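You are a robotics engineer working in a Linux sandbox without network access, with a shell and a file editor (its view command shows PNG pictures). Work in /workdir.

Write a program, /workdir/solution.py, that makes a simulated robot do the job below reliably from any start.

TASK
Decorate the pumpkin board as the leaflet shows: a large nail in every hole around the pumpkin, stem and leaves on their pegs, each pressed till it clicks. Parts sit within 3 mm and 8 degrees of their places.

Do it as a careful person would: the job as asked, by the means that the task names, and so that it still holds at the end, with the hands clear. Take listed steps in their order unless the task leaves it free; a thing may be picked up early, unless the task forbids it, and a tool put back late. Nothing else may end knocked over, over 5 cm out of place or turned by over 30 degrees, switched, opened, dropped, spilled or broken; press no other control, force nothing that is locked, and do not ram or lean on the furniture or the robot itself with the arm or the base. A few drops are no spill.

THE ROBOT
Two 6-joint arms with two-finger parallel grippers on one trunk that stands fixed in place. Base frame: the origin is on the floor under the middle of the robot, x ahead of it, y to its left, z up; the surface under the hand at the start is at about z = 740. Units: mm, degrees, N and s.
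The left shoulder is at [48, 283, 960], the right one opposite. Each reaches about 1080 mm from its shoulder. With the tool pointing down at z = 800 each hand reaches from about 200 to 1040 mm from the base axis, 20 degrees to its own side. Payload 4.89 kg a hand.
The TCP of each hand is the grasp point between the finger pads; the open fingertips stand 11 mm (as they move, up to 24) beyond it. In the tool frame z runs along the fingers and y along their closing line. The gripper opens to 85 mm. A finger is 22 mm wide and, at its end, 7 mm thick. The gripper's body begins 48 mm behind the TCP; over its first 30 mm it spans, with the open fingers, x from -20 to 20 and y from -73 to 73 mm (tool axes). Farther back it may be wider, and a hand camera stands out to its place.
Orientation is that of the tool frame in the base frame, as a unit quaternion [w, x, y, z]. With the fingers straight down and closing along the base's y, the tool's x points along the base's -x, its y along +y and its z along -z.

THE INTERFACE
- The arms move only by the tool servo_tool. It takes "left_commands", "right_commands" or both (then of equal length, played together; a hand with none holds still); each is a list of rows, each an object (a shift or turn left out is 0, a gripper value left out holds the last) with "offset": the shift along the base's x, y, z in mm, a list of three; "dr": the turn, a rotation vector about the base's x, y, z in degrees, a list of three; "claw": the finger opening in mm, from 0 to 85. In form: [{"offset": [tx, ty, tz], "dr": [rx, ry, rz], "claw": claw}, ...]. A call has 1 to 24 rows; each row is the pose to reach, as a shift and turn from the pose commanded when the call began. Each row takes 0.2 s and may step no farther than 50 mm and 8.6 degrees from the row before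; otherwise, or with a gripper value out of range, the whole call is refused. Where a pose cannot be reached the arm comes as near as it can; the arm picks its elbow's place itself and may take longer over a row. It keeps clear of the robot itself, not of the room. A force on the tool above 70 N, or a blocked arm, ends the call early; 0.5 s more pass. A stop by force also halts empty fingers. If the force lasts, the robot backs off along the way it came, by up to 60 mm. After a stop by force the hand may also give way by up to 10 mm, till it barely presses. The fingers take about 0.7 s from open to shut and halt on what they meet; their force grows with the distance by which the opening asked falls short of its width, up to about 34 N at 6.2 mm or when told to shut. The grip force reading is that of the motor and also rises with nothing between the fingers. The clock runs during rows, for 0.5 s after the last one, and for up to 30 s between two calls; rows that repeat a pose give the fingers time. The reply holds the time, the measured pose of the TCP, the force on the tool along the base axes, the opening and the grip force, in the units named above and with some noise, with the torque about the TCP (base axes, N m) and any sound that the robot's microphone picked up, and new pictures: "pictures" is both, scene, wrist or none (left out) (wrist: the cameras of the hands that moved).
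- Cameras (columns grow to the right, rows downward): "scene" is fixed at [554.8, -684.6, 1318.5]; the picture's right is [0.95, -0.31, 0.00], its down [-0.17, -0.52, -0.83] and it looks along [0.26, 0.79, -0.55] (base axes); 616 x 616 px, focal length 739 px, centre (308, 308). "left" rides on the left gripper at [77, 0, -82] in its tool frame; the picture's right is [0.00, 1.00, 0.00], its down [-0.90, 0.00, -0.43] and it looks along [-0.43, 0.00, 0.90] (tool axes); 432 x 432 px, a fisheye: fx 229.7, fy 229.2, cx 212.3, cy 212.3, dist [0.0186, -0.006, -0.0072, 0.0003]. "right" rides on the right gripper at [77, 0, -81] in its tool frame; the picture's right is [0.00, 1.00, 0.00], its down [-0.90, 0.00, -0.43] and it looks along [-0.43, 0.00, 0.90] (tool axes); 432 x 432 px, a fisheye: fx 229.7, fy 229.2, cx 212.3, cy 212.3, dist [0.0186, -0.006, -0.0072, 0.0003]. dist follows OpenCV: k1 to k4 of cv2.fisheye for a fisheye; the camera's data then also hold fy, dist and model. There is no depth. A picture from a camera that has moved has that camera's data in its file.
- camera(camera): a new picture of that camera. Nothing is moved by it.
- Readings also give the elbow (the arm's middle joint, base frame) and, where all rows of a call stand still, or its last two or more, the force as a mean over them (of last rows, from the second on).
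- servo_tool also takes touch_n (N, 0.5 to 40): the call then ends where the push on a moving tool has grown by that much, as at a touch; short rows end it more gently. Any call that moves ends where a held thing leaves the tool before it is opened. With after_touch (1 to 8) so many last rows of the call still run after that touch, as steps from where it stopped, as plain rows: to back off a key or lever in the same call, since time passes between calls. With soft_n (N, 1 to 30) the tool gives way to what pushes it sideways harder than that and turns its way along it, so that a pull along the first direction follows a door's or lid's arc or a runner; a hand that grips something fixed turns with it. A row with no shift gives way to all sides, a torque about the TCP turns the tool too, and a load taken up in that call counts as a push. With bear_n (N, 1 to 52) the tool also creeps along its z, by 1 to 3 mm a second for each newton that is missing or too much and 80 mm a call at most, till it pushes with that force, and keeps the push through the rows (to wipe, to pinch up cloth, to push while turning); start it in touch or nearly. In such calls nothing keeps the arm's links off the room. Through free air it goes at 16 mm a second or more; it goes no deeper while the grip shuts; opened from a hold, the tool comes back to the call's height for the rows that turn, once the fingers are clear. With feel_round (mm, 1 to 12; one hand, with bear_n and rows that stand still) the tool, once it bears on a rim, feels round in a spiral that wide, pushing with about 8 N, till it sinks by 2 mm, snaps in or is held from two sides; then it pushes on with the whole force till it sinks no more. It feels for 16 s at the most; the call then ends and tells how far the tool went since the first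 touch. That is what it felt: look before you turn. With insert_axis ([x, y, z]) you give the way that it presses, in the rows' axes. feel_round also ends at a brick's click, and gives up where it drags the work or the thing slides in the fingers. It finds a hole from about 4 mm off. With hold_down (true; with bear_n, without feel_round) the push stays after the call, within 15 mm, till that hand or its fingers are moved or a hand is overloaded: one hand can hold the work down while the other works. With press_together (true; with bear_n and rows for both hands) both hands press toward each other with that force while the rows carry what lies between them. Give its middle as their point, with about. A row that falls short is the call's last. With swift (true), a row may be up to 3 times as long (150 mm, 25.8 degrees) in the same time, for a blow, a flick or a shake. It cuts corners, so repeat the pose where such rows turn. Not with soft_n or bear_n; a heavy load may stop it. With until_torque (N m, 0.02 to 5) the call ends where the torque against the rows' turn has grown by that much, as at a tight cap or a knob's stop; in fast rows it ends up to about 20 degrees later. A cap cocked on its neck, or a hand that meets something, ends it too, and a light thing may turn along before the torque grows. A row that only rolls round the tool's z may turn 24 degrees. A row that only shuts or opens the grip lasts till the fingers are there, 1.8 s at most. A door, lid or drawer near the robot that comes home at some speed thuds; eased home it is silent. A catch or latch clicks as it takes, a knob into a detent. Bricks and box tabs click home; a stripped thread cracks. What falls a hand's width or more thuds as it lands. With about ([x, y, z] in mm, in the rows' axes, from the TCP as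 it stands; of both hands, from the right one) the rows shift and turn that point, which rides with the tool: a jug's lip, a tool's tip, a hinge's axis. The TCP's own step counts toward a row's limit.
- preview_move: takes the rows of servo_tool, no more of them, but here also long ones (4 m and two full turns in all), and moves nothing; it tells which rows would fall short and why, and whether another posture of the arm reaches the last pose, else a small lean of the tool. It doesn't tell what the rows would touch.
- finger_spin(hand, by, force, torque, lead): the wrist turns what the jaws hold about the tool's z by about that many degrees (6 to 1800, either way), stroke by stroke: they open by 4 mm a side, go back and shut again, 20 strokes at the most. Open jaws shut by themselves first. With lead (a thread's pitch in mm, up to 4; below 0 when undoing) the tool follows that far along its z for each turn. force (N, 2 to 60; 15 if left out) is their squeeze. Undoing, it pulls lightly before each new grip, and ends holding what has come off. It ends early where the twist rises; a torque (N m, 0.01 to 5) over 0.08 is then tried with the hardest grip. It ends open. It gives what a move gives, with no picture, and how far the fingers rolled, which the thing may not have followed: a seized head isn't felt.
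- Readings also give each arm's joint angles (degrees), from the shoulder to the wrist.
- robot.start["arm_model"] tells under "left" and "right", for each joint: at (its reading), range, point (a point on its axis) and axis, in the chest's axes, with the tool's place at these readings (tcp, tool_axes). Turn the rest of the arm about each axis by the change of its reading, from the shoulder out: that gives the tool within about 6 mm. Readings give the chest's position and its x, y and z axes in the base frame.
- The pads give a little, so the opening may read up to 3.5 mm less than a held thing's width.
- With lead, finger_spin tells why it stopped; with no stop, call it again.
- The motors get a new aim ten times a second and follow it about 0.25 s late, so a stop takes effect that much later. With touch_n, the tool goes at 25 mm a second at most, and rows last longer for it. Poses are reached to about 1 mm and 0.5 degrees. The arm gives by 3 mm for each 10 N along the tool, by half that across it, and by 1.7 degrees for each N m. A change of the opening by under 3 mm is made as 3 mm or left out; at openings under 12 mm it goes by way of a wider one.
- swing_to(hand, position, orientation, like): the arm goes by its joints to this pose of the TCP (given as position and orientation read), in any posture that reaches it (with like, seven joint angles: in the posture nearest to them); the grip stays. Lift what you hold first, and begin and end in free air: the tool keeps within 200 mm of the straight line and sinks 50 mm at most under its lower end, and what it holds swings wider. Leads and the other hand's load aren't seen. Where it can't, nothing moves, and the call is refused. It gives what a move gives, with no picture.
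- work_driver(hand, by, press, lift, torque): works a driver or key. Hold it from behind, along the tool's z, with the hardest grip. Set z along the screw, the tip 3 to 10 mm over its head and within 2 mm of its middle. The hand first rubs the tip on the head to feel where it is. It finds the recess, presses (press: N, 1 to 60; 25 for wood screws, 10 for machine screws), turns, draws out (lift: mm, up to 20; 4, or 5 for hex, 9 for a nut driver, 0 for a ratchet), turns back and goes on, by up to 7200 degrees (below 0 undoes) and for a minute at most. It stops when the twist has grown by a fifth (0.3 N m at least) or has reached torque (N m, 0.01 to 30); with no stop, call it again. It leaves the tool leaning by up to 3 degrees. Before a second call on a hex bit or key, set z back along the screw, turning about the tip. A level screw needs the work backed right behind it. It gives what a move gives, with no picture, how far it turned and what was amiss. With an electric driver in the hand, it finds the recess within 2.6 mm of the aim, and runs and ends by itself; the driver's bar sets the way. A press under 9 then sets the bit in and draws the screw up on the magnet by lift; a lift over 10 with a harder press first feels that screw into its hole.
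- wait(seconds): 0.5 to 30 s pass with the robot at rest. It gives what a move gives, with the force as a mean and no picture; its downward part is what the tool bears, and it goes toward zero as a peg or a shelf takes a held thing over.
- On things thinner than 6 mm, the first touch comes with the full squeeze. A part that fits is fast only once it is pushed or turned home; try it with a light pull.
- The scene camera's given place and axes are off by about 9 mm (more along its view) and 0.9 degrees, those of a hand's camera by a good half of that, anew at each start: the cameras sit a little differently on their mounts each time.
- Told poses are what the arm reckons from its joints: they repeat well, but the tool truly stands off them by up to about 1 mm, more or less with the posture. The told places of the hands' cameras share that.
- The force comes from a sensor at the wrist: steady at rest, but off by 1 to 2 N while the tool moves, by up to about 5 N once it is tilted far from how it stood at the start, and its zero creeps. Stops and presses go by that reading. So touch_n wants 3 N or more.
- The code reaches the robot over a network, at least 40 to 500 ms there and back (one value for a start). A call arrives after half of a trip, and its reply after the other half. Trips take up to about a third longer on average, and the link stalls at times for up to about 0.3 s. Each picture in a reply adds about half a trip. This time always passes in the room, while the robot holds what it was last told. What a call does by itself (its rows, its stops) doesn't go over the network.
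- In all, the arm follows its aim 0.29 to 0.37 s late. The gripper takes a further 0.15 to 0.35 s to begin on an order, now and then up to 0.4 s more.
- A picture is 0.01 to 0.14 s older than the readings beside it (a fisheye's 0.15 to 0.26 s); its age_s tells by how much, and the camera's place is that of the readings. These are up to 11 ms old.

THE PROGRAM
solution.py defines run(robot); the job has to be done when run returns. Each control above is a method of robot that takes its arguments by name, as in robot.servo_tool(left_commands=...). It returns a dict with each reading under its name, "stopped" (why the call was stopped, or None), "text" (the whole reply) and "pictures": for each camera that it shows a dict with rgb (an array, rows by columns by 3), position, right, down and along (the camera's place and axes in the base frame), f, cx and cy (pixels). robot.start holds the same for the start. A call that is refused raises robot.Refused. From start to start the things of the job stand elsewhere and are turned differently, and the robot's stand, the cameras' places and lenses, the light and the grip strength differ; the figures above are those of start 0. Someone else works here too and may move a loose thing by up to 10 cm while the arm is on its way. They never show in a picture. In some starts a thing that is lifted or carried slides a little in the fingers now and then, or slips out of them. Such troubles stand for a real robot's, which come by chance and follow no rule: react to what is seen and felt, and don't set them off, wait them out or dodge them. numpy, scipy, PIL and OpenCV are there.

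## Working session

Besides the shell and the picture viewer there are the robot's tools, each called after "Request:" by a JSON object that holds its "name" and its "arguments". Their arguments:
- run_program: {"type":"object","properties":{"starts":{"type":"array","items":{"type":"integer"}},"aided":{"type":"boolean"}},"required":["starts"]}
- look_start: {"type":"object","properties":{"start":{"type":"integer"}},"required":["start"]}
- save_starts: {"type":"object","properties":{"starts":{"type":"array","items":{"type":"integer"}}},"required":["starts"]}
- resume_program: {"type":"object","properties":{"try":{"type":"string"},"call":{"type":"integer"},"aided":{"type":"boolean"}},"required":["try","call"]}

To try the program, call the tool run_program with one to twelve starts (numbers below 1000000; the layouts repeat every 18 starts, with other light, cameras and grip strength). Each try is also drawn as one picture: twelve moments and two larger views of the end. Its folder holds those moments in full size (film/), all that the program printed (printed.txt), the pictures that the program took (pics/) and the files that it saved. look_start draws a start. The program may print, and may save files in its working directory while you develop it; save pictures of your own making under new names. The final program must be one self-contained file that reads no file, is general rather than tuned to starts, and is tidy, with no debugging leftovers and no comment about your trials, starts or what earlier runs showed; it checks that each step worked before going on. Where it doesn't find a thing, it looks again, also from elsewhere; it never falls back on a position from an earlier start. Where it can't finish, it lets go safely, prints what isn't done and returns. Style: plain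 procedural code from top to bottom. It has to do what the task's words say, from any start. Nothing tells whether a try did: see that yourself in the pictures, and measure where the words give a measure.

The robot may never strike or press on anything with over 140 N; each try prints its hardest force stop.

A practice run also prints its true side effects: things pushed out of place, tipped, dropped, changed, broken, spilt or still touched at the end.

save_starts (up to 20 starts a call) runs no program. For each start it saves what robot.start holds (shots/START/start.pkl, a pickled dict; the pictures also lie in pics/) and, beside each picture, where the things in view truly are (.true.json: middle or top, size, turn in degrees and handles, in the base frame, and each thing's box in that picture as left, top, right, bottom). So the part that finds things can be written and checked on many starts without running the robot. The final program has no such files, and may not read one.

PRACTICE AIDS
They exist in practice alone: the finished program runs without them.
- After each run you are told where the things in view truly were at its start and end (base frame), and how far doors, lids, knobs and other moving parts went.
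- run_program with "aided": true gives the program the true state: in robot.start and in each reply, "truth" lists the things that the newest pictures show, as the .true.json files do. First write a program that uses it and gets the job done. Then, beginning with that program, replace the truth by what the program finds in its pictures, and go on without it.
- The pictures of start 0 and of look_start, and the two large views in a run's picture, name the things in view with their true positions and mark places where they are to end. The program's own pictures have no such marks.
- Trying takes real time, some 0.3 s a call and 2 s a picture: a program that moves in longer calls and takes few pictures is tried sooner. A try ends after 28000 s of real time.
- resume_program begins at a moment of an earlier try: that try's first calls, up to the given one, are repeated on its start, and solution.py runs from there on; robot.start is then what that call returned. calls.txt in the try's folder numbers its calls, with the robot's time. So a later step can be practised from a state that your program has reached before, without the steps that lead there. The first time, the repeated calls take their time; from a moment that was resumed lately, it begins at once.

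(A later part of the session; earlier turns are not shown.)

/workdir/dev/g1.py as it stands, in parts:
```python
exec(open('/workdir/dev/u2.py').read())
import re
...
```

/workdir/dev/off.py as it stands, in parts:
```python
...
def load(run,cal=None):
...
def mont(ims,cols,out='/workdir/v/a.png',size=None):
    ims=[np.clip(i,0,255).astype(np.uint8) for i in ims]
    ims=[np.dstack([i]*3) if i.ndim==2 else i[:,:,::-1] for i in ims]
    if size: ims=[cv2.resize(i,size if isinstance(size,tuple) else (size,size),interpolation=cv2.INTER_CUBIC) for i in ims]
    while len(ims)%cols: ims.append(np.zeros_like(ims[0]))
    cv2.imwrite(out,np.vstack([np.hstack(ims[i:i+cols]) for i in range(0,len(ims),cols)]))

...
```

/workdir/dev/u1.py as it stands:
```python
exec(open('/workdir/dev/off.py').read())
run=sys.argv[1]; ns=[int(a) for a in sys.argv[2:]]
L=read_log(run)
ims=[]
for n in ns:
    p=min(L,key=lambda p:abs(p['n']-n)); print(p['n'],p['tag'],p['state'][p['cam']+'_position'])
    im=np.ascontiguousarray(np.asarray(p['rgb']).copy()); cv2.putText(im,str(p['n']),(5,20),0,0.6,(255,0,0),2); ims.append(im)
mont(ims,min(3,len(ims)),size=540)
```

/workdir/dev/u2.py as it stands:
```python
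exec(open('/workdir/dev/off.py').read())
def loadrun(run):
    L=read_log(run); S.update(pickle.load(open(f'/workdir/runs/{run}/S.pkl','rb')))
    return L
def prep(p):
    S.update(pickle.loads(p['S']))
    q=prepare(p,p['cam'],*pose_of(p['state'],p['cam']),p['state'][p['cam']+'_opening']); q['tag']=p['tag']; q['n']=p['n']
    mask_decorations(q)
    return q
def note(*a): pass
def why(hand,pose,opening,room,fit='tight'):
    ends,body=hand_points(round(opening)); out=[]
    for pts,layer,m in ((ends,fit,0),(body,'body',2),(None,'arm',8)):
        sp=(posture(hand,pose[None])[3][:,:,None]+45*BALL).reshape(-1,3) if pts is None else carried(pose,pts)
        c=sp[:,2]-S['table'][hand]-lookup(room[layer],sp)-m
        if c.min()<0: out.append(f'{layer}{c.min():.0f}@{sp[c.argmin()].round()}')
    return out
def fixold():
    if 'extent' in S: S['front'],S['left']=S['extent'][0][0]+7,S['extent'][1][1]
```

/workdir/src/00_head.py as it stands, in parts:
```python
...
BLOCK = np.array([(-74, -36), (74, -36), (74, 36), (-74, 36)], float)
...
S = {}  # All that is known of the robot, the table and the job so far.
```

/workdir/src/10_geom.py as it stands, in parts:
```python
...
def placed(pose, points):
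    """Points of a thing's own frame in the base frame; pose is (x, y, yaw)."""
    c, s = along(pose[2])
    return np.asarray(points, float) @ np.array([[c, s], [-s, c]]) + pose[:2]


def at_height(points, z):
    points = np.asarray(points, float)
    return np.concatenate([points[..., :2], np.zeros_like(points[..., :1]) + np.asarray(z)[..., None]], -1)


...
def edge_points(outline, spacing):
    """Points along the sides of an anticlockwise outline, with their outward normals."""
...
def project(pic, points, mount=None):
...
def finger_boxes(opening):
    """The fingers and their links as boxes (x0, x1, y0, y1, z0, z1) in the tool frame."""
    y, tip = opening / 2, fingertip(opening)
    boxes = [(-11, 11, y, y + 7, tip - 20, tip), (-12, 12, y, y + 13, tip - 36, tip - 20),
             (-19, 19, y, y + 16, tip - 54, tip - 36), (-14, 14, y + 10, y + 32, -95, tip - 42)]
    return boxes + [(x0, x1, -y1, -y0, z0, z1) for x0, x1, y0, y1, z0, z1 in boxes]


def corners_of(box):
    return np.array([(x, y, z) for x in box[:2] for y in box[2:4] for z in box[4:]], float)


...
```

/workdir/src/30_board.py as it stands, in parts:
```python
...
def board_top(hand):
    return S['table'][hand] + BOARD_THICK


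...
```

```bash
cd /workdir; cat > dev/g2.py <<'E'
exec(open('/workdir/dev/u2.py').read())
L=loadrun('017_start27'); ims=[]
for n in (290,817,1720):
    p=[p for p in L if p['n']==n][0]; q=prep(p); print(p['state'][p['cam']+'_opening'],S['blocks'],S['board'])
    im=cv2.resize(q['rgb'],None,fx=3,fy=3,interpolation=cv2.INTER_CUBIC); im=np.clip(255*(im/255.)**0.55,0,255).astype(np.uint8)
    pos,ax=q['tool']
    for b in finger_boxes(q['opening'])[:2]:
        cv2.polylines(im,[cv2.convexHull(np.round(project(q,corners_of(b)@ax.T+pos)*3+1).astype(np.int32))],True,(255,0,0))
    for b in S['blocks']:
        cv2.polylines(im,[np.round(project(q,at_height(placed(b,edge_points(BLOCK,3)[0]),board_top(p['cam'])))*3+1).astype(np.int32)],True,(0,255,0))
    ims.append(im[400:1100,300:1000])
for p in L:
    for t in p.get('truth') or []:
        if abs(t['centre'][0]-706)<80 and abs(t['centre'][1]+126)<70 and p['n']<40: print(p['n'],t)
mont(ims,3)
E
python3 dev/g2.py | cut -c1-250 | head -20
```

```text
50.4 [array([759.65, 230.62,  -0.06]), array([ 759.78, -179.41,    0.13])] [808.7   23.92 270.77]
50.4 [array([759.65, 230.62,  -0.06]), array([ 759.78, -179.41,    0.13])] [808.73  24.41 270.11]
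50.0 [array([759.63, 230.46,  -0.03]), array([ 759.66, -180.62,    0.61])] [808.67  24.55 269.92]
4 {'name': 'large nail', 'centre': [643.0, -150.0, 743.0], 'size': [11.0, 11.0, 40.0], 'yaw': 143.0, 'tilt': 84, 'foot_top_z': [734.0, 752.0]}
4 {'name': 'large nail', 'centre': [707.0, -126.0, 743.0], 'size': [11.0, 11.0, 40.0], 'yaw': 109.0, 'tilt': 84, 'foot_top_z': [734.0, 752.0]}
6 {'name': 'large nail', 'centre': [643.0, -150.0, 743.0], 'size': [11.0, 11.0, 40.0], 'yaw': 143.0, 'tilt': 84, 'foot_top_z': [734.0, 752.0]}
6 {'name': 'large nail', 'centre': [707.0, -126.0, 743.0], 'size': [11.0, 11.0, 40.0], 'yaw': 109.0, 'tilt': 84, 'foot_top_z': [734.0, 752.0]}
8 {'name': 'large nail', 'centre': [643.0, -150.0, 743.0], 'size': [11.0, 11.0, 40.0], 'yaw': 143.0, 'tilt': 84, 'foot_top_z': [734.0, 752.0]}
8 {'name': 'large nail', 'centre': [707.0, -126.0, 743.0], 'size': [11.0, 11.0, 40.0], 'yaw': 109.0, 'tilt': 84, 'foot_top_z': [734.0, 752.0]}
10 {'name': 'large nail', 'centre': [643.0, -150.0, 743.0], 'size': [11.0, 11.0, 40.0], 'yaw': 143.0, 'tilt': 84, 'foot_top_z': [734.0, 752.0]}
10 {'name': 'large nail', 'centre': [707.0, -126.0, 743.0], 'size': [11.0, 11.0, 40.0], 'yaw': 109.0, 'tilt': 84, 'foot_top_z': [734.0, 752.0]}
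12 {'name': 'large nail', 'centre': [643.0, -150.0, 743.0], 'size': [11.0, 11.0, 40.0], 'yaw': 143.0, 'tilt': 84, 'foot_top_z': [734.0, 752.0]}
12 {'name': 'large nail', 'centre': [707.0, -126.0, 743.0], 'size': [11.0, 11.0, 40.0], 'yaw': 109.0, 'tilt': 84, 'foot_top_z': [734.0, 752.0]}
14 {'name': 'large nail', 'centre': [643.0, -150.0, 743.0], 'size': [11.0, 11.0, 40.0], 'yaw': 143.0, 'tilt': 84, 'foot_top_z': [734.0, 752.0]}
14 {'name': 'large nail', 'centre': [707.0, -126.0, 743.0], 'size': [11.0, 11.0, 40.0], 'yaw': 109.0, 'tilt': 84, 'foot_top_z': [734.0, 752.0]}
16 {'name': 'large nail', 'centre': [643.0, -150.0, 743.0], 'size': [11.0, 11.0, 40.0], 'yaw': 143.0, 'tilt': 84, 'foot_top_z': [734.0, 752.0]}
16 {'name': 'large nail', 'centre': [707.0, -126.0, 743.0], 'size': [11.0, 11.0, 40.0], 'yaw': 109.0, 'tilt': 84, 'foot_top_z': [734.0, 752.0]}
18 {'name': 'large nail', 'centre': [643.0, -150.0, 743.0], 'size': [11.0, 11.0, 40.0], 'yaw': 143.0, 'tilt': 84, 'foot_top_z': [734.0, 752.0]}
18 {'name': 'large nail', 'centre': [707.0, -126.0, 743.0], 'size': [11.0, 11.0, 40.0], 'yaw': 109.0, 'tilt': 84, 'foot_top_z': [734.0, 752.0]}
20 {'name': 'large nail', 'centre': [643.0, -150.0, 743.0], 'size': [11.0, 11.0, 40.0], 'yaw': 143.0, 'tilt': 84, 'foot_top_z': [734.0, 752.0]}
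```

View /workdir/v/a.png

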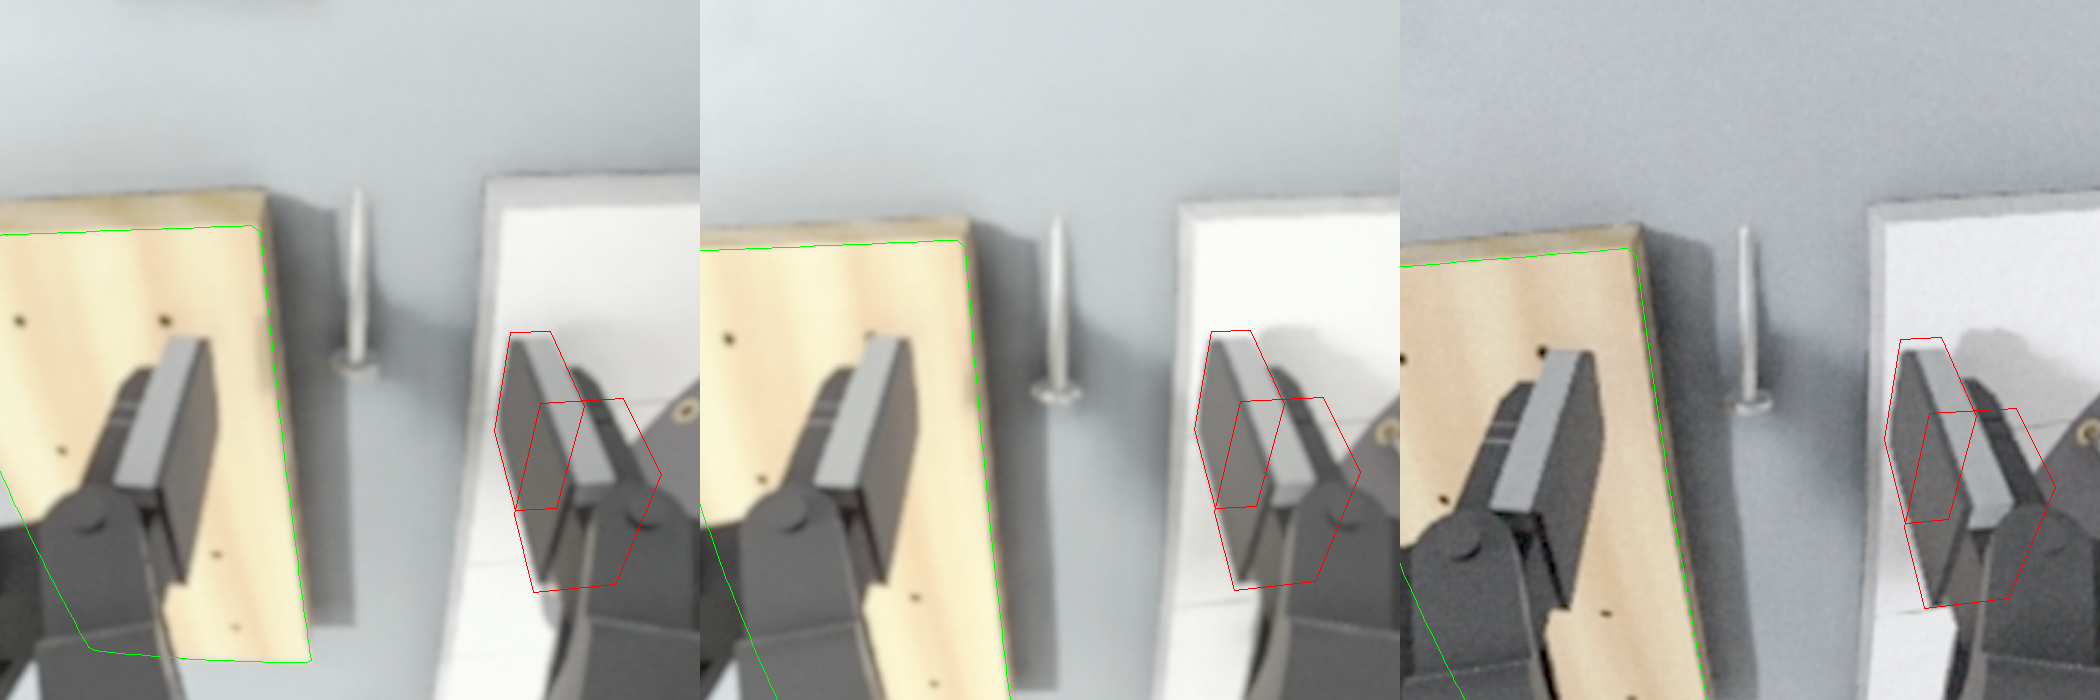

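```bash
cd /workdir; awk '$1>=700' runs/017_start48/notes.txt | grep -vE "doubt|probe|board \[" | cut -c1-150 | awk '$1<800 || $1>1120' | head -120
```

```text
701 t1594 look nail [634.53 137.56 222.22] 1.02 -> (array([634.81, 137.89, 222.09]), 0.96, 0.53)
705 t1604 take left shank 0 0 [ 0.    0.   21.06] touched True -0.13 [-0.44  0.2  -0.49]
707 t1607 width 3.10 36.80
710 t1617 TEXT stopped in row 2 (left hand): the held thing left the tool; the commanded pose is now the measured one
710 t1617 TROUBLE RuntimeError('the left hand was stopped on its way') 
710 t1617 search [577.4  97.3]
721 t1630 GOAL 3 left head 50.00 True
727 t1649 look nail [606.56 119.55  29.06] 0.96 -> (array([606.87, 119.72,  29.13]), 1.0, 0.47)
731 t1659 take left head 50.00 180 [-7.3  0.  20.6] touched True 0.11 [-0.19 -0.17 -0.16]
733 t1662 width 10.50 41.60
742 t1681 nail 3 yaw -20.00 drop 0.07 True [-0.01 -0.31]
745 t1692 pushed 12.10 [ 0.43 -0.1 ] True [-2.9, 1.7, 15.8]
747 t1697 GOAL 4 left head -34.00 True
753 t1706 look nail [719.82 248.35   0.  ] 0.93 -> (array([719.82, 247.85,   0.  ]), 0.98, 1.0)
757 t1715 take left head -34.00 0 [-7.3  0.  20.6] touched False 0.00 [-0.14 -0.45 -0.23]
759 t1718 width 10.70 41.40
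765 t1730 TROUBLE RuntimeError('the nail has slipped') 
766 t1736 TEXT stopped in row 24 (left hand): the held thing left the tool; the commanded pose is now the measured one
766 t1736 TROUBLE RuntimeError('the left hand was stopped on its way') 
766 t1736 search [556.9  80.7]
777 t1750 search [719.82 247.85]
793 t1778 look nail [778.67 129.86 184.  ] 0.28 -> None
799 t1786 look nail [745.16 119.29 208.  ] 0.27 -> None
799 t1786 GOAL 4 right head 50.00 True
1123 t2538 pushed 12.10 [0.2  0.31] True [1.7, -0.4, 0.7]
1125 t2542 GOAL 12 right head 50.00 True
1138 t2563 look nail [515.48 192.62 148.42] 1.05 -> (array([527.72, 168.74, 313.84]), 0.31, 0.16)
1138 t2563 cannot grip
1138 t2563 GOAL 12 left shank 0 False
1144 t2580 look nail [792.6  368.29 204.05] 1.03 -> (array([792.65, 368.01, 204.56]), 1.05, 0.65)
1148 t2590 take left shank 0 180 [ 0.    0.   21.06] touched True 0.07 [-0.08 -1.06 -0.29]
1150 t2593 width 2.70 36.90
1155 t2610 laid [580. 140.  40.] -0.50 2.70
1157 t2614 GOAL 12 left head 50.00 True
1162 t2621 look nail [580. 140.  40.] 1.00 -> (array([578.97, 139.9 ,  38.88]), 0.89, 0.46)
1165 t2628 take left head 50.00 180 [-7.3  0.  20.6] touched True 6.41 [-0.15 -0.42  6.14]
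1166 t2629 GOAL 12 right head 50.00 True
1173 t2645 look nail [ 544.71 -235.44   94.33] 0.63 -> (array([ 545.03, -234.37,   93.12]), 0.97, 0.57)
1177 t2654 take right head 50.00 180 [-7.3  0.  20.6] touched True 0.68 [-0.76  0.32  0.41]
1179 t2658 width 10.70 42.40
1188 t2679 nail 12 yaw 80.00 drop 0.45 True [-0.07  0.18]
1203 t2713 pushed 12.20 [0.63 0.8 ] True [-0.1, 1.2, 12.8]
1205 t2718 GOAL 13 left head 50.00 True
1213 t2735 look nail [578.97 139.9   38.88] 0.89 -> (array([579.07, 139.89,  38.32]), 0.96, 0.52)
1217 t2744 take left head 50.00 180 [-7.3  0.  20.6] touched True 3.61 [-0.37 -0.73  3.34]
1218 t2746 GOAL 13 left shank 0 False
1224 t2757 look nail [579.07 139.89  38.32] 0.96 -> (array([578.43, 139.35,  38.53]), 0.96, 0.59)
1228 t2768 take left shank 0 0 [ 0.    0.   21.06] touched True 0.07 [-0.28 -1.48 -0.29]
1230 t2771 width 3.10 36.40
1234 t2782 laid [580. 140.  40.] -0.50 3.10
1236 t2786 GOAL 13 left head 50.00 True
1242 t2797 look nail [580. 140.  40.] 1.00 -> (array([581.2 , 140.3 ,  40.21]), 0.94, 0.56)
1246 t2808 take left head 50.00 180 [-7.3  0.  20.6] touched True 0.01 [-0.62 -1.28 -0.26]
1248 t2811 width 10.50 41.40
1257 t2831 nail 13 yaw 50.00 drop 2.07 True [-0.78 -0.1 ]
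1260 t2842 pushed 12.50 [-1.45 -0.72] True [-3.0, 2.2, 17.1]
1262 t2846 GOAL 14 left faces -20 False
1275 t2867 look nail [945.59 122.34  88.42] 0.36 -> (array([912.97, 114.79, 284.  ]), 0.37, 0.26)
1275 t2867 cannot grip
1275 t2867 GOAL 14 left faces 10 False
1289 t2904 look nail [912.97 114.79 284.  ] 0.37 -> (array([913.27, 112.  , 284.  ]), 0.41, 0.18)
1295 t2924 take left faces 10 270 [-8.    0.   26.18] touched False -1.50 [-0.21 -0.84 -1.7 ]
1297 t2927 width 0.00 30.80
1301 t2942 laid [580. 140.  40.] -0.50 0.00
1303 t2946 GOAL 14 left head 50.00 True
1315 t2963 look nail [580. 140.  40.] 1.00 -> None
1315 t2963 search [580. 140.]
1333 t3005 look nail [718.68  90.14  80.  ] 0.35 -> (array([736.93, 115.53, 224.  ]), 0.42, 0.66)
1339 t3012 look nail [711.95  48.86 240.  ] 0.33 -> None
1339 t3012 GOAL 14 left head 50.00 True
1345 t3029 look nail [490.81  46.42 298.11] 0.83 -> (array([491.22,  46.25, 298.02]), 0.91, 0.48)
1349 t3037 take left head 50.00 180 [-7.3  0.  20.6] touched True 5.11 [-0.09 -1.61  4.84]
1350 t3039 GOAL 14 left head 50.00 True
1355 t3049 look nail [464.51 188.5  151.8 ] 0.64 -> (array([465.29, 187.72, 153.46]), 0.75, 0.38)
1358 t3055 take left head 50.00 180 [-7.3  0.  20.6] touched True 22.11 [-0.81 -1.58 21.84]
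1359 t3057 GOAL 14 left head 50.00 True
1365 t3068 look nail [491.22  46.25 298.02] 0.91 -> (array([491.15,  46.39, 297.63]), 0.92, 0.49)
1369 t3076 take left head 50.00 180 [-7.3  0.  20.6] touched True 5.41 [-0.2  -1.65  5.14]
1370 t3078 GOAL 14 right head 50.00 True
1383 t3103 look nail [465.29 187.72 153.46] 0.75 -> (array([465.25, 187.18, 155.84]), 0.62, 0.48)
1386 t3113 take right head 50.00 180 [-7.3  0.  20.6] touched True 18.38 [-0.4   1.03 18.11]
1387 t3114 GOAL 14 right shank 0 False
1392 t3122 look nail [491.15  46.39 297.63] 0.92 -> (array([491.01,  46.96, 298.23]), 0.99, 0.48)
1396 t3132 take right shank 0 0 [ 0.    0.   21.06] touched True 0.85 [-0.89  1.    0.49]
1398 t3135 width 2.70 36.40
1402 t3150 laid [ 580. -160.   60.] -0.50 2.70
1404 t3154 GOAL 14 right head 50.00 True
1410 t3166 look nail [ 580. -160.   60.] 1.00 -> (array([ 579.5 , -157.44,   59.71]), 0.98, 0.55)
1414 t3176 take right head 50.00 180 [-7.3  0.  20.6] touched True 0.78 [-0.73  0.92  0.51]
1416 t3178 width 10.70 41.70
1425 t3199 nail 14 yaw 30.00 drop 0.55 True [-0.4   0.14]
1443 t3239 pushed 12.30 [0.04 1.02] True [-2.9, -0.6, 14.2]
1445 t3243 GOAL 15 right head 50.00 True
1451 t3253 look nail [465.25 187.18 155.84] 0.62 -> (array([468.4 , 201.81, 167.56]), 0.86, 0.46)
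1455 t3262 take right head 50.00 180 [-7.3  0.  20.6] touched True 3.48 [-0.38  1.37  3.21]
1456 t3264 GOAL 15 left head 50.00 True
1462 t3277 look nail [468.4  201.81 167.56] 0.86 -> (array([468.02, 201.79, 167.98]), 0.82, 0.32)
1465 t3284 take left head 50.00 180 [-7.3  0.  20.6] touched True 6.61 [-0.45 -1.62  6.34]
1466 t3286 GOAL 15 left shank 0 False
1471 t3292 look nail [468.02 201.79 167.98] 0.82 -> (array([469.  , 201.57, 167.35]), 0.81, 0.42)
1474 t3299 take left shank 0 180 [ 0.    0.   21.06] touched True 18.07 [-0.12 -1.61 17.71]
1475 t3300 GOAL 15 left shank 10 False
1480 t3306 look nail [469.   201.57 167.35] 0.81 -> (array([469.05, 201.5 , 167.6 ]), 0.79, 0.35)
1483 t3313 take left shank 10 180 [-1.5   0.   22.69] touched True 14.73 [-0.49 -1.82 14.37]
1484 t3314 GOAL 15 left faces 0 False
1496 t3337 look nail [736.93 115.53 224.  ] 0.42 -> (array([720.26,  89.9 , 260.  ]), 0.35, 0.07)
1501 t3355 take left faces 0 90 [-8.    0.   26.18] touched False -1.50 [-0.38 -1.6  -2.21]
1503 t3358 width 0.00 33.90
1508 t3375 laid [580. 160.  40.] -0.50 0.00
1510 t3379 GOAL 15 left head 50.00 True
1523 t3403 look nail [580. 160.  40.] 1.00 -> None
1523 t3403 search [580. 160.]
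1533 t3414 search [720.26  89.9 ]
1550 t3451 look nail [857.53  98.98 260.  ] 0.31 -> (array([859.87,  97.96, 264.  ]), 0.34, 0.13)
1556 t3460 look nail [833.81 168.84 358.16] 0.30 -> None
1565 t3481 look nail [857.08 -27.57 272.  ] 0.26 -> None
1574 t3502 look nail [835.89 120.23  56.  ] 0.25 -> (array([837.99, 119.96, 236.  ]), 0.3, 0.17)
1574 t3502 GOAL 15 left shank -10 False
1579 t3514 look nail [467.07 201.58 167.98] 0.91 -> (array([469.11, 201.18, 167.41]), 0.83, 0.47)
1582 t3522 take left shank -10 180 [ 1.5   0.   22.69] touched True 17.83 [-0.73 -1.96 17.47]
```

```bash
cd /workdir; for r in 017_start48 017_start41 017_start25 017_start28; do echo $r; for h in left right; do grep -E "take $h" runs/$r/notes.txt | sed -E 's/^([0-9]+) .*\[ *([-0-9.]+) +([-0-9.]+) +[-0-9.]+ *\]$/\1:\2,\3/' | tr '\n' ' '; echo; done; done; python3 dev/u1.py 017_start48 1160 1162 1353 1355 1449 1470
```

```text
017_start48
490:-0.33,0.24 514:0.17,-0.24 607:-0.59,-0. 626:-0.62,-0.28 680:-1.16,-0.39 705:-0.44,0.2 731:-0.19,-0.17 757:-0.14,-0.45 970:-0.19,-0.32 987:0.28,-0.63 1015:-0.28,-0.76 1148:-0.08,-1.06 1165:-0.15,-0.42 1217:-0.37,-0.73 1228:-0.28,-1.48 1246:-0.62,-1.28 1295:-0.21,-0.84 1349:-0.09,-1.61 1358:-0.81,-1.58 1369:-0.2,-1.65 1465:-0.45,-1.62 1474:-0.12,-1.61 1483:-0.49,-1.82 1501:-0.38,-1.6 1582:-0.73,-1.96 1599:-0.5,-1.3 1631:-1.16,-1.54 1866:-0.23,-2.29 1958:-0.75,-2.21 1981:-0.62,-1.6 2050:-0.64,-1.91 2070:-1.15,-2.07 2090:-0.62,-1.38 2110:-0.61,-1.53 2324:-1.69,-1.55 2420:-1.7,-1.96 2443:-1.,-1.43 2657:-1.83,-1.3 
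127:0.61,0.1 145:0.39,-0.15 563:-0.64,0.16 581:-0.8,-0.04 653:-0.15,-0.23 811:-0.28,0.39 836:-0.8,0.29 854:-0.5,0.29 880:-0.03,0.18 898:-0.53,-0.09 924:-0.63,0.14 943:-0.42,0.25 1051:-0.47,0.76 1076:-0.89,0.73 1094:-1.09,0.86 1177:-0.76,0.32 1386:-0.4,1.03 1396:-0.89,1. 1414:-0.73,0.92 1455:-0.38,1.37 
017_start41
611:-0.03,-1.18 637:-0.4,-0.72 827:-0.11,-1.38 846:-0.76,-1.2 889:-0.33,-1.22 907:0.17,-1.7 938:0.12,-1.3 962:-0.11,-1.11 981:0.14,-1.39 1033:-1.05,-1.89 1064:-0.61,-1.93 1199:-0.28,0.36 1230:-0.34,-0.26 1249:0.36,-0.08 1283:-0.18,0. 1425:-0.21,-0.85 1450:-0.27,-0.91 1477:-0.59,-1.12 1513:-0.24,-1.1 1548:-0.16,-1.37 1714:0.05,-0.88 1761:-0.08,-1.08 1780:0.2,-0.97 1822:0.07,-1.21 1868:0.09,-1.07 1951:-0.19,-1.69 1972:0.11,-1.3 1993:-0.5,-1.22 2051:0.04,-1.16 2287:-0.01,-1.56 2397:-0.29,-1.39 2430:-0.99,-1.94 2500:-0.16,-2.12 2564:-0.33,-2.43 2641:-0.31,-2.29 
128:-0.32,-0.36 144:0.17,-0.46 207:0.09,0.24 266:0.36,-0.01 671:0.65,-0.89 689:0.48,-0.97 732:0.75,-0.98 750:0.77,-0.82 1107:1.19,-0.83 1154:-0.93,0.15 1172:-0.45,-0.02 1355:-0.25,0.01 1372:-0.69,-0.34 1398:-0.28,0.38 1574:-0.8,-0.22 1592:-0.93,0.56 1636:-0.62,-0.12 
017_start25
169:0.53,-0.16 195:0.27,0.09 227:0.61,0.27 246:-0.45,-0.06 414:-0.64,0.32 440:-0.05,0.7 467:-0.18,0.08 492:0.19,0.06 517:-0.2,0.09 589:-0.65,0.61 764:-0.82,-0.1 803:0.1,0.14 
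126:-0.03,-0.05 273:-0.01,0.64 292:-0.57,0.51 330:0.26,0.81 349:0.12,0.12 388:-0.37,0.88 544:-0.41,0.3 562:0.13,0.4 630:0.07,0.67 648:-0.61,1.11 681:0.03,1.43 718:0.,0.96 736:-0.15,1.3 
017_start28
216:-0.11,0.12 240:-0.09,-0.14 266:0.02,0.05 291:0.17,-0.54 310:-0.18,-0.36 336:0.,-0. 354:0.38,-0.05 705:0.06,0.08 729:-0.08,-0.35 747:0.08,0.18 773:0.05,-0.11 816:0.2,-0.51 
126:0.18,0.15 147:-0.27,0.19 188:-0.05,0.56 380:0.11,0.83 399:-0.13,0.41 425:0.24,0.52 449:0.22,-0.51 466:-0.18,0.23 492:-0.23,0.35 511:-0.14,0.39 536:-0.01,-0.18 560:0.18,0.28 583:0.1,-0.28 609:-0.15,0.1 626:0.25,-0.28 652:-0.17,-0.59 670:0.13,-0.67 843:-0.59,0.09 861:-0.11,-0.36 890:0.15,-0.45 908:-0.55,-0.17 
1160 look_over/look_before_grip/fetch [589.5, 147.6, 787.6]
1162 look_before_grip/fetch/advance [556.2, 119.6, 793.8]
1353 look_over/look_before_grip/fetch [452.6, 193.5, 788.4]
1355 look_before_grip/fetch/advance [490.5, 173.3, 794.3]
1449 look_over/look_before_grip/fetch [452.0, 193.6, 787.5]
1469 look_over/look_before_grip/fetch [543.0, 184.0, 782.5]
```

View /workdir/v/a.png

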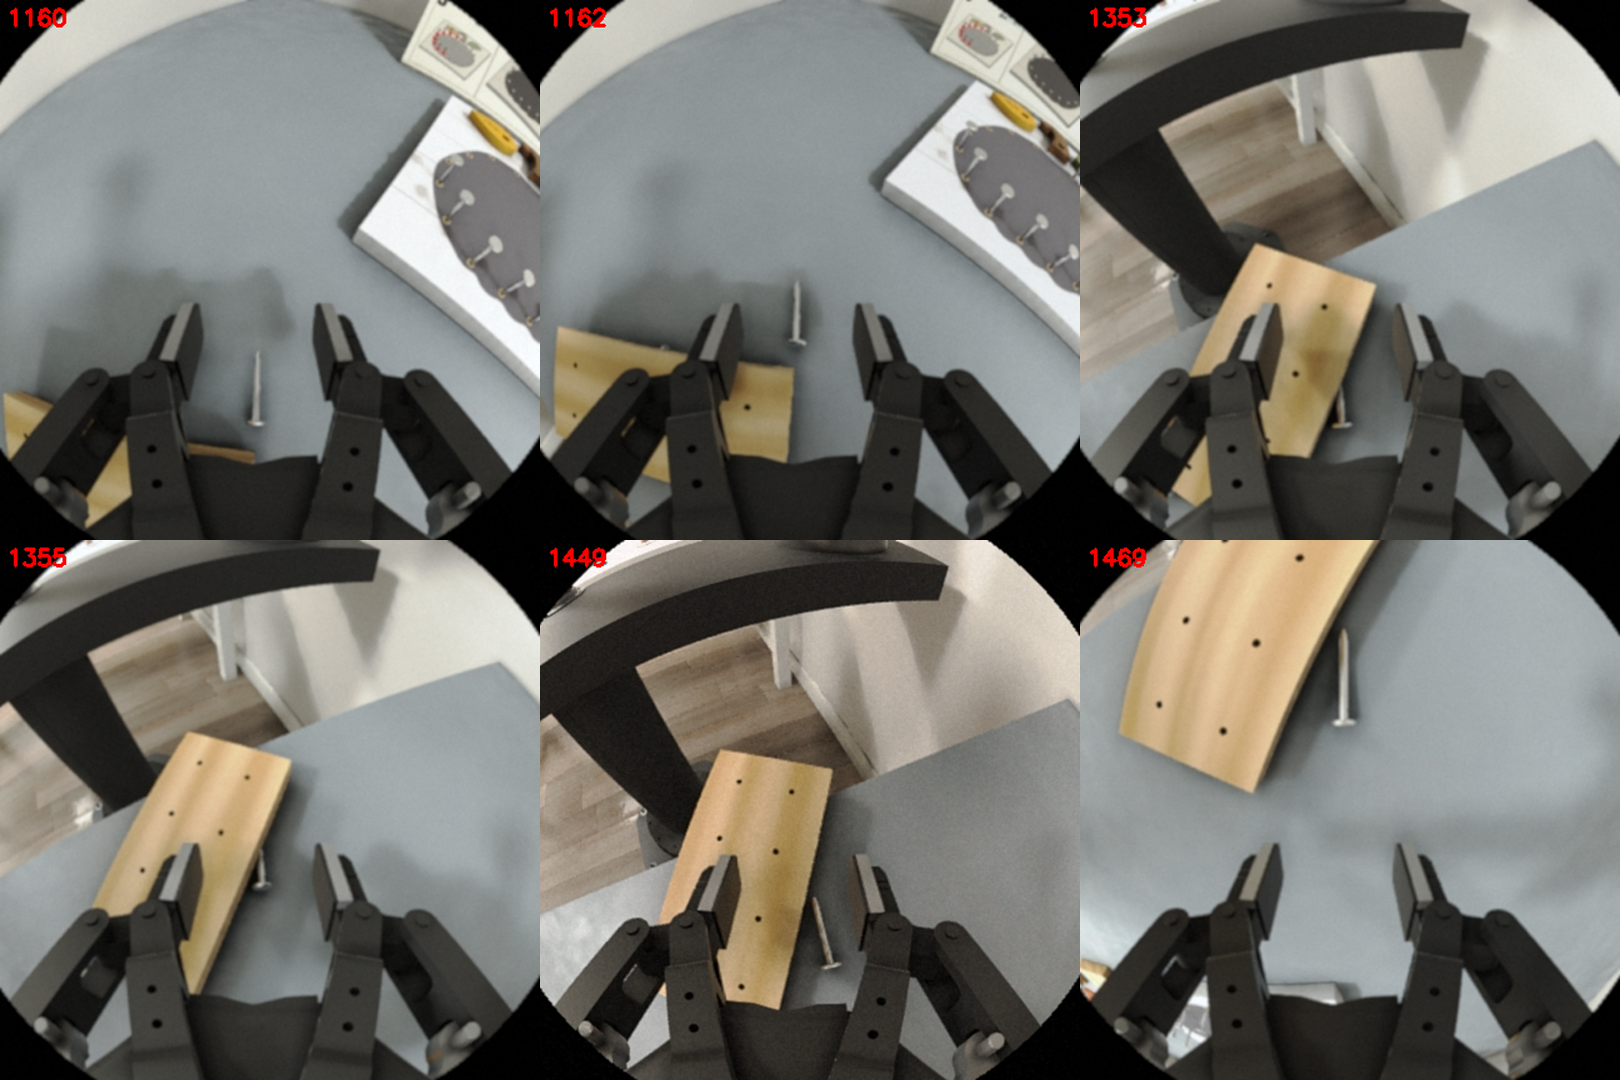

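```bash
cd /workdir; python3 dev/u1.py 017_start48 751 753 763 769 771 773; grep -E "head -34" runs/01*/notes.txt | cut -c1-150; grep -A6 -E "take .* head -34" runs/01*/notes.txt | grep -E "width|drop|TROUBLE" | cut -c1-150
```

```text
751 look_over/look_before_grip/fetch [808.6, 269.4, 839.6]
753 look_before_grip/fetch/advance [702.2, 248.1, 827.6]
762 over_pumpkin/set_nail/fetch [756.6, 42.1, 823.7]
769 look_over/search_around/advance [498.0, 30.9, 817.9]
771 look_over/search_around/advance [551.1, 84.2, 818.4]
773 look_over/search_around/advance [444.6, 84.1, 818.1]
runs/016_start30/notes.txt:2013 t3971 GOAL 15 left head -34.00 True
runs/016_start33/notes.txt:292 t586 GOAL 1 left head -34.00 True
runs/016_start33/notes.txt:301 t599 take left head -34.00 0 [-7.3  0.  20.6] touched False 0.00 [ 0.43 -0.03  0.74]
runs/017_start48/notes.txt:747 t1697 GOAL 4 left head -34.00 True
runs/017_start48/notes.txt:757 t1715 take left head -34.00 0 [-7.3  0.  20.6] touched False 0.00 [-0.14 -0.45 -0.23]
runs/016_start33/notes.txt-303 t602 width 10.70 28.20
runs/016_start33/notes.txt-311 t615 nail 1 yaw -20.00 drop 0.54 True [0.13 0.01]
runs/017_start48/notes.txt-759 t1718 width 10.70 41.40
runs/017_start48/notes.txt-765 t1730 TROUBLE RuntimeError('the nail has slipped') 
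runs/017_start48/notes.txt-766 t1736 TROUBLE RuntimeError('the left hand was stopped on its way') 
```

View /workdir/v/a.png

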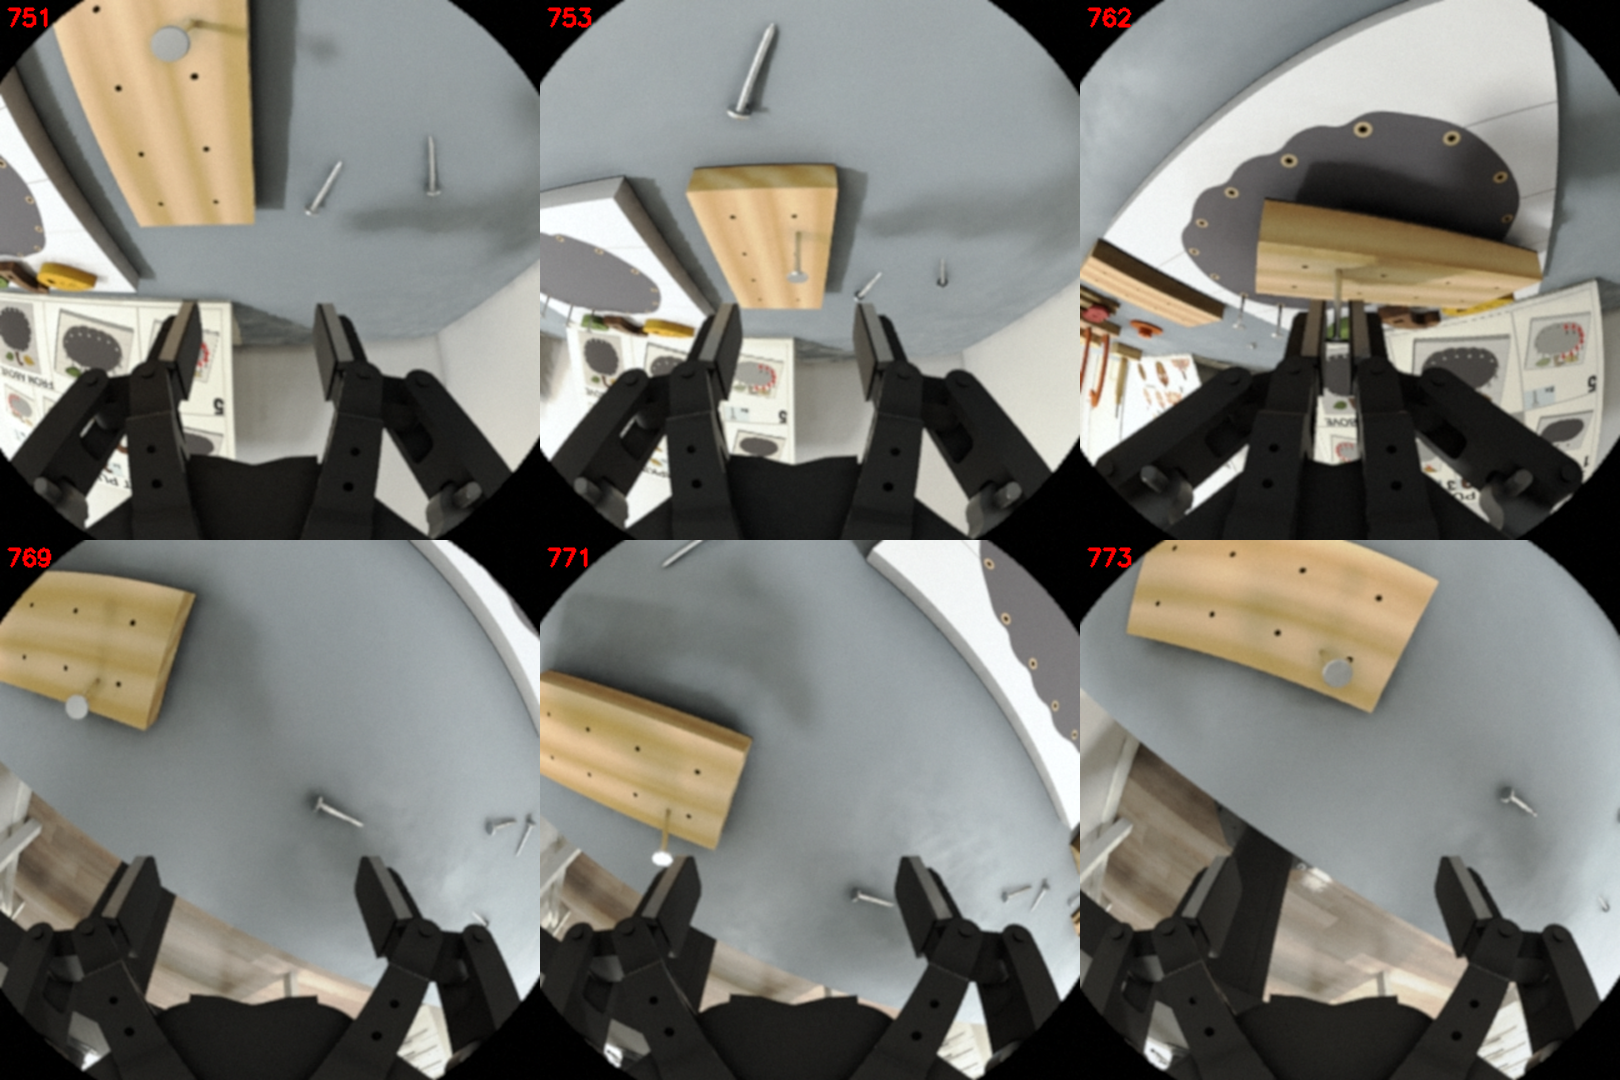

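```bash
cd /workdir; awk '$1>=895 && $1<1330' runs/017_start41/notes.txt | grep -vE "doubt|probe|board \[" | cut -c1-150 | head -70; python3 dev/u1.py 017_start41 1113 1115 1117 1119 1121 1123; python3 - <<'E'
import glob,json
for d in sorted(glob.glob('/workdir/shots/*'),key=lambda s:int(s.split('/')[-1])):
    st=set()
    for f in glob.glob(d+'/**/*.true.json',recursive=True):
        j=json.load(open(f)); j=j if isinstance(j,list) else j.get('things',j)
        for t in j:
            if 'nail' in t['name'] and t.get('centre',t.get('middle'))[2]>755: st.add(tuple(t['centre']))
    if st: print(d,st)
E
```

```text
895 t1667 laid [540.  80.  40.] -0.50 2.90
897 t1671 GOAL 3 left head 50.00 True
903 t1681 look nail [540.  80.  40.] 1.00 -> (array([538.96,  78.01,  37.96]), 1.01, 0.58)
907 t1690 take left head 50.00 180 [-7.3  0.  20.6] touched True 0.48 [ 0.17 -1.7   0.21]
909 t1693 width 10.80 37.30
915 t1709 TROUBLE RuntimeError('the nail does not reach the board') 
919 t1719 laid [540.  80.  40.] 30.51 10.30
921 t1722 GOAL 3 left head 50.00 True
933 t1734 look nail [540.  80.  40.] 1.00 -> (array([526.33,  68.67, 219.71]), 1.02, 0.52)
938 t1749 take left head 50.00 180 [-7.3  0.  20.6] touched True 0.28 [ 0.12 -1.3   0.01]
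940 t1752 width 10.80 38.20
948 t1768 nail 3 yaw -50.00 drop -0.65 True [-0.28 -0.47]
951 t1779 pushed 12.50 [ 0.53 -0.16] True [-0.2, 1.5, 0.4]
953 t1782 GOAL 4 left shank 10 False
958 t1790 look nail [ 654.58 -194.32  196.92] 1.02 -> (array([ 656.  , -194.04,  196.84]), 1.03, 0.51)
962 t1799 take left shank 10 0 [-1.5   0.   22.69] touched True 0.31 [-0.11 -1.11 -0.06]
964 t1802 width 2.90 32.10
969 t1818 laid [540.  80.  40.] -0.50 2.90
971 t1822 GOAL 4 left head 50.00 True
977 t1832 look nail [540.  80.  40.] 1.00 -> (array([540.05,  78.97,  38.38]), 0.99, 0.54)
981 t1840 take left head 50.00 180 [-7.3  0.  20.6] touched True 0.48 [ 0.14 -1.39  0.21]
983 t1842 width 10.80 38.00
991 t1858 nail 4 yaw -80.00 drop -0.45 True [ 0.08 -0.6 ]
1022 t1915 laid [540.  80.  40.] 0.11 10.80
1024 t1918 GOAL 4 left head 50.00 True
1029 t1922 look nail [540.  80.  40.] 1.00 -> (array([539.4 ,  77.52,  41.47]), 1.03, 0.61)
1033 t1931 take left head 50.00 180 [-7.3  0.  20.6] touched True 0.48 [-1.05 -1.89  0.21]
1035 t1934 width 10.80 37.70
1043 t1947 nail 4 yaw -80.00 drop 2.55 True [ 0.3  -0.44]
1052 t1968 pushed 12.20 [ 1.15 -0.54] True [0.0, 0.9, 16.6]
1054 t1972 GOAL 5 left shank 0 False
1060 t1981 look nail [558.56 -92.65 191.87] 1.01 -> (array([560.68, -92.2 , 192.19]), 0.96, 0.55)
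1064 t1989 take left shank 0 0 [ 0.    0.   21.06] touched True 0.55 [-0.61 -1.93  0.18]
1066 t1992 width 2.90 32.80
1069 t2002 TEXT stopped in row 7 (left hand): the held thing left the tool; the commanded pose is now the measured one
1069 t2002 TROUBLE RuntimeError('the left hand was stopped on its way') 
1069 t2002 search [538.3  70.3]
1080 t2012 search [560.68 -92.2 ]
1096 t2036 look nail [715.04  59.95  84.  ] 0.35 -> (array([724.28,  72.69,  56.  ]), 0.35, 0.08)
1096 t2036 GOAL 5 right faces 0 False
1103 t2054 look nail [ 774.74 -243.76  137.6 ] 1.03 -> (array([ 774.27, -243.8 ,  138.57]), 0.81, 0.37)
1107 t2063 take right faces 0 90 [ 0.    0.   26.18] touched True 0.50 [ 1.19 -0.83 -0.3 ]
1109 t2065 width 1.90 31.30
1111 t2073 TEXT stopped in row 23 (right hand): the held thing left the tool; the commanded pose is now the measured one
1111 t2073 TROUBLE RuntimeError('the right hand was stopped on its way') 
1111 t2073 search [ 659.8 -177.4]
1122 t2083 search [ 774.27 -243.8 ]
1138 t2110 look nail [ 737.24 -109.62  268.  ] 0.32 -> None
1144 t2117 look nail [ 786.89 -104.65  356.  ] 0.26 -> None
1144 t2117 GOAL 5 right shank 0 False
1150 t2128 look nail [ 595.51 -177.19  143.55] 1.02 -> (array([ 596.41, -177.78,  143.83]), 0.88, 0.64)
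1154 t2136 take right shank 0 0 [ 0.    0.   21.06] touched True 0.98 [-0.93  0.15  0.62]
1156 t2139 width 2.90 32.60
1160 t2151 laid [ 560. -160.   60.] 0.12 2.90
1162 t2155 GOAL 5 right head 50.00 True
1168 t2165 look nail [ 560. -160.   60.] 1.00 -> (array([ 560.74, -158.54,   58.8 ]), 0.99, 0.54)
1172 t2174 take right head 50.00 180 [-7.3  0.  20.6] touched True 1.02 [-0.45 -0.02  0.74]
1174 t2176 width 10.80 38.20
1183 t2194 nail 5 yaw 40.00 drop 1.48 True [0.54 0.22]
1186 t2204 pushed 12.40 [-0.18  0.19] True [-2.3, -1.4, 14.4]
1188 t2208 GOAL 6 left head 50.00 True
1195 t2223 look nail [917.54 201.14 301.58] 0.91 -> (array([916.85, 201.45, 301.38]), 0.91, 0.5)
1199 t2231 take left head 50.00 180 [-7.3  0.  20.6] touched True 0.68 [-0.28  0.36  0.41]
1201 t2234 width 10.30 37.80
1203 t2241 TEXT stopped in row 20 (left hand): the held thing left the tool; the commanded pose is now the measured one
1203 t2241 TROUBLE RuntimeError('the left hand was stopped on its way') 
1203 t2241 search [752.5 -15.3]
1220 t2266 look nail [751.23  99.22  44.  ] 0.34 -> (array([746.21, 102.34, 248.  ]), 0.31, 0.36)
1220 t2266 GOAL 6 left shank 0 False
1226 t2280 look nail [791.77  38.98 227.79] 0.97 -> (array([792.43,  38.13, 228.  ]), 0.88, 0.54)
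1114 look_over/search_around/advance [735.4, -165.2, 816.8]
1114 look_over/search_around/advance [735.4, -165.2, 816.8]
1116 look_over/search_around/advance [788.8, -110.9, 816.5]
1118 look_over/search_around/advance [682.4, -111.7, 817.0]
1120 look_over/search_around/advance [682.6, -218.0, 816.9]
1122 look_over/search_around/advance [788.8, -218.1, 816.4]
/workdir/shots/12 {(720.0, 248.0, 767.0)}
/workdir/shots/15 {(772.0, 205.0, 766.0)}
```

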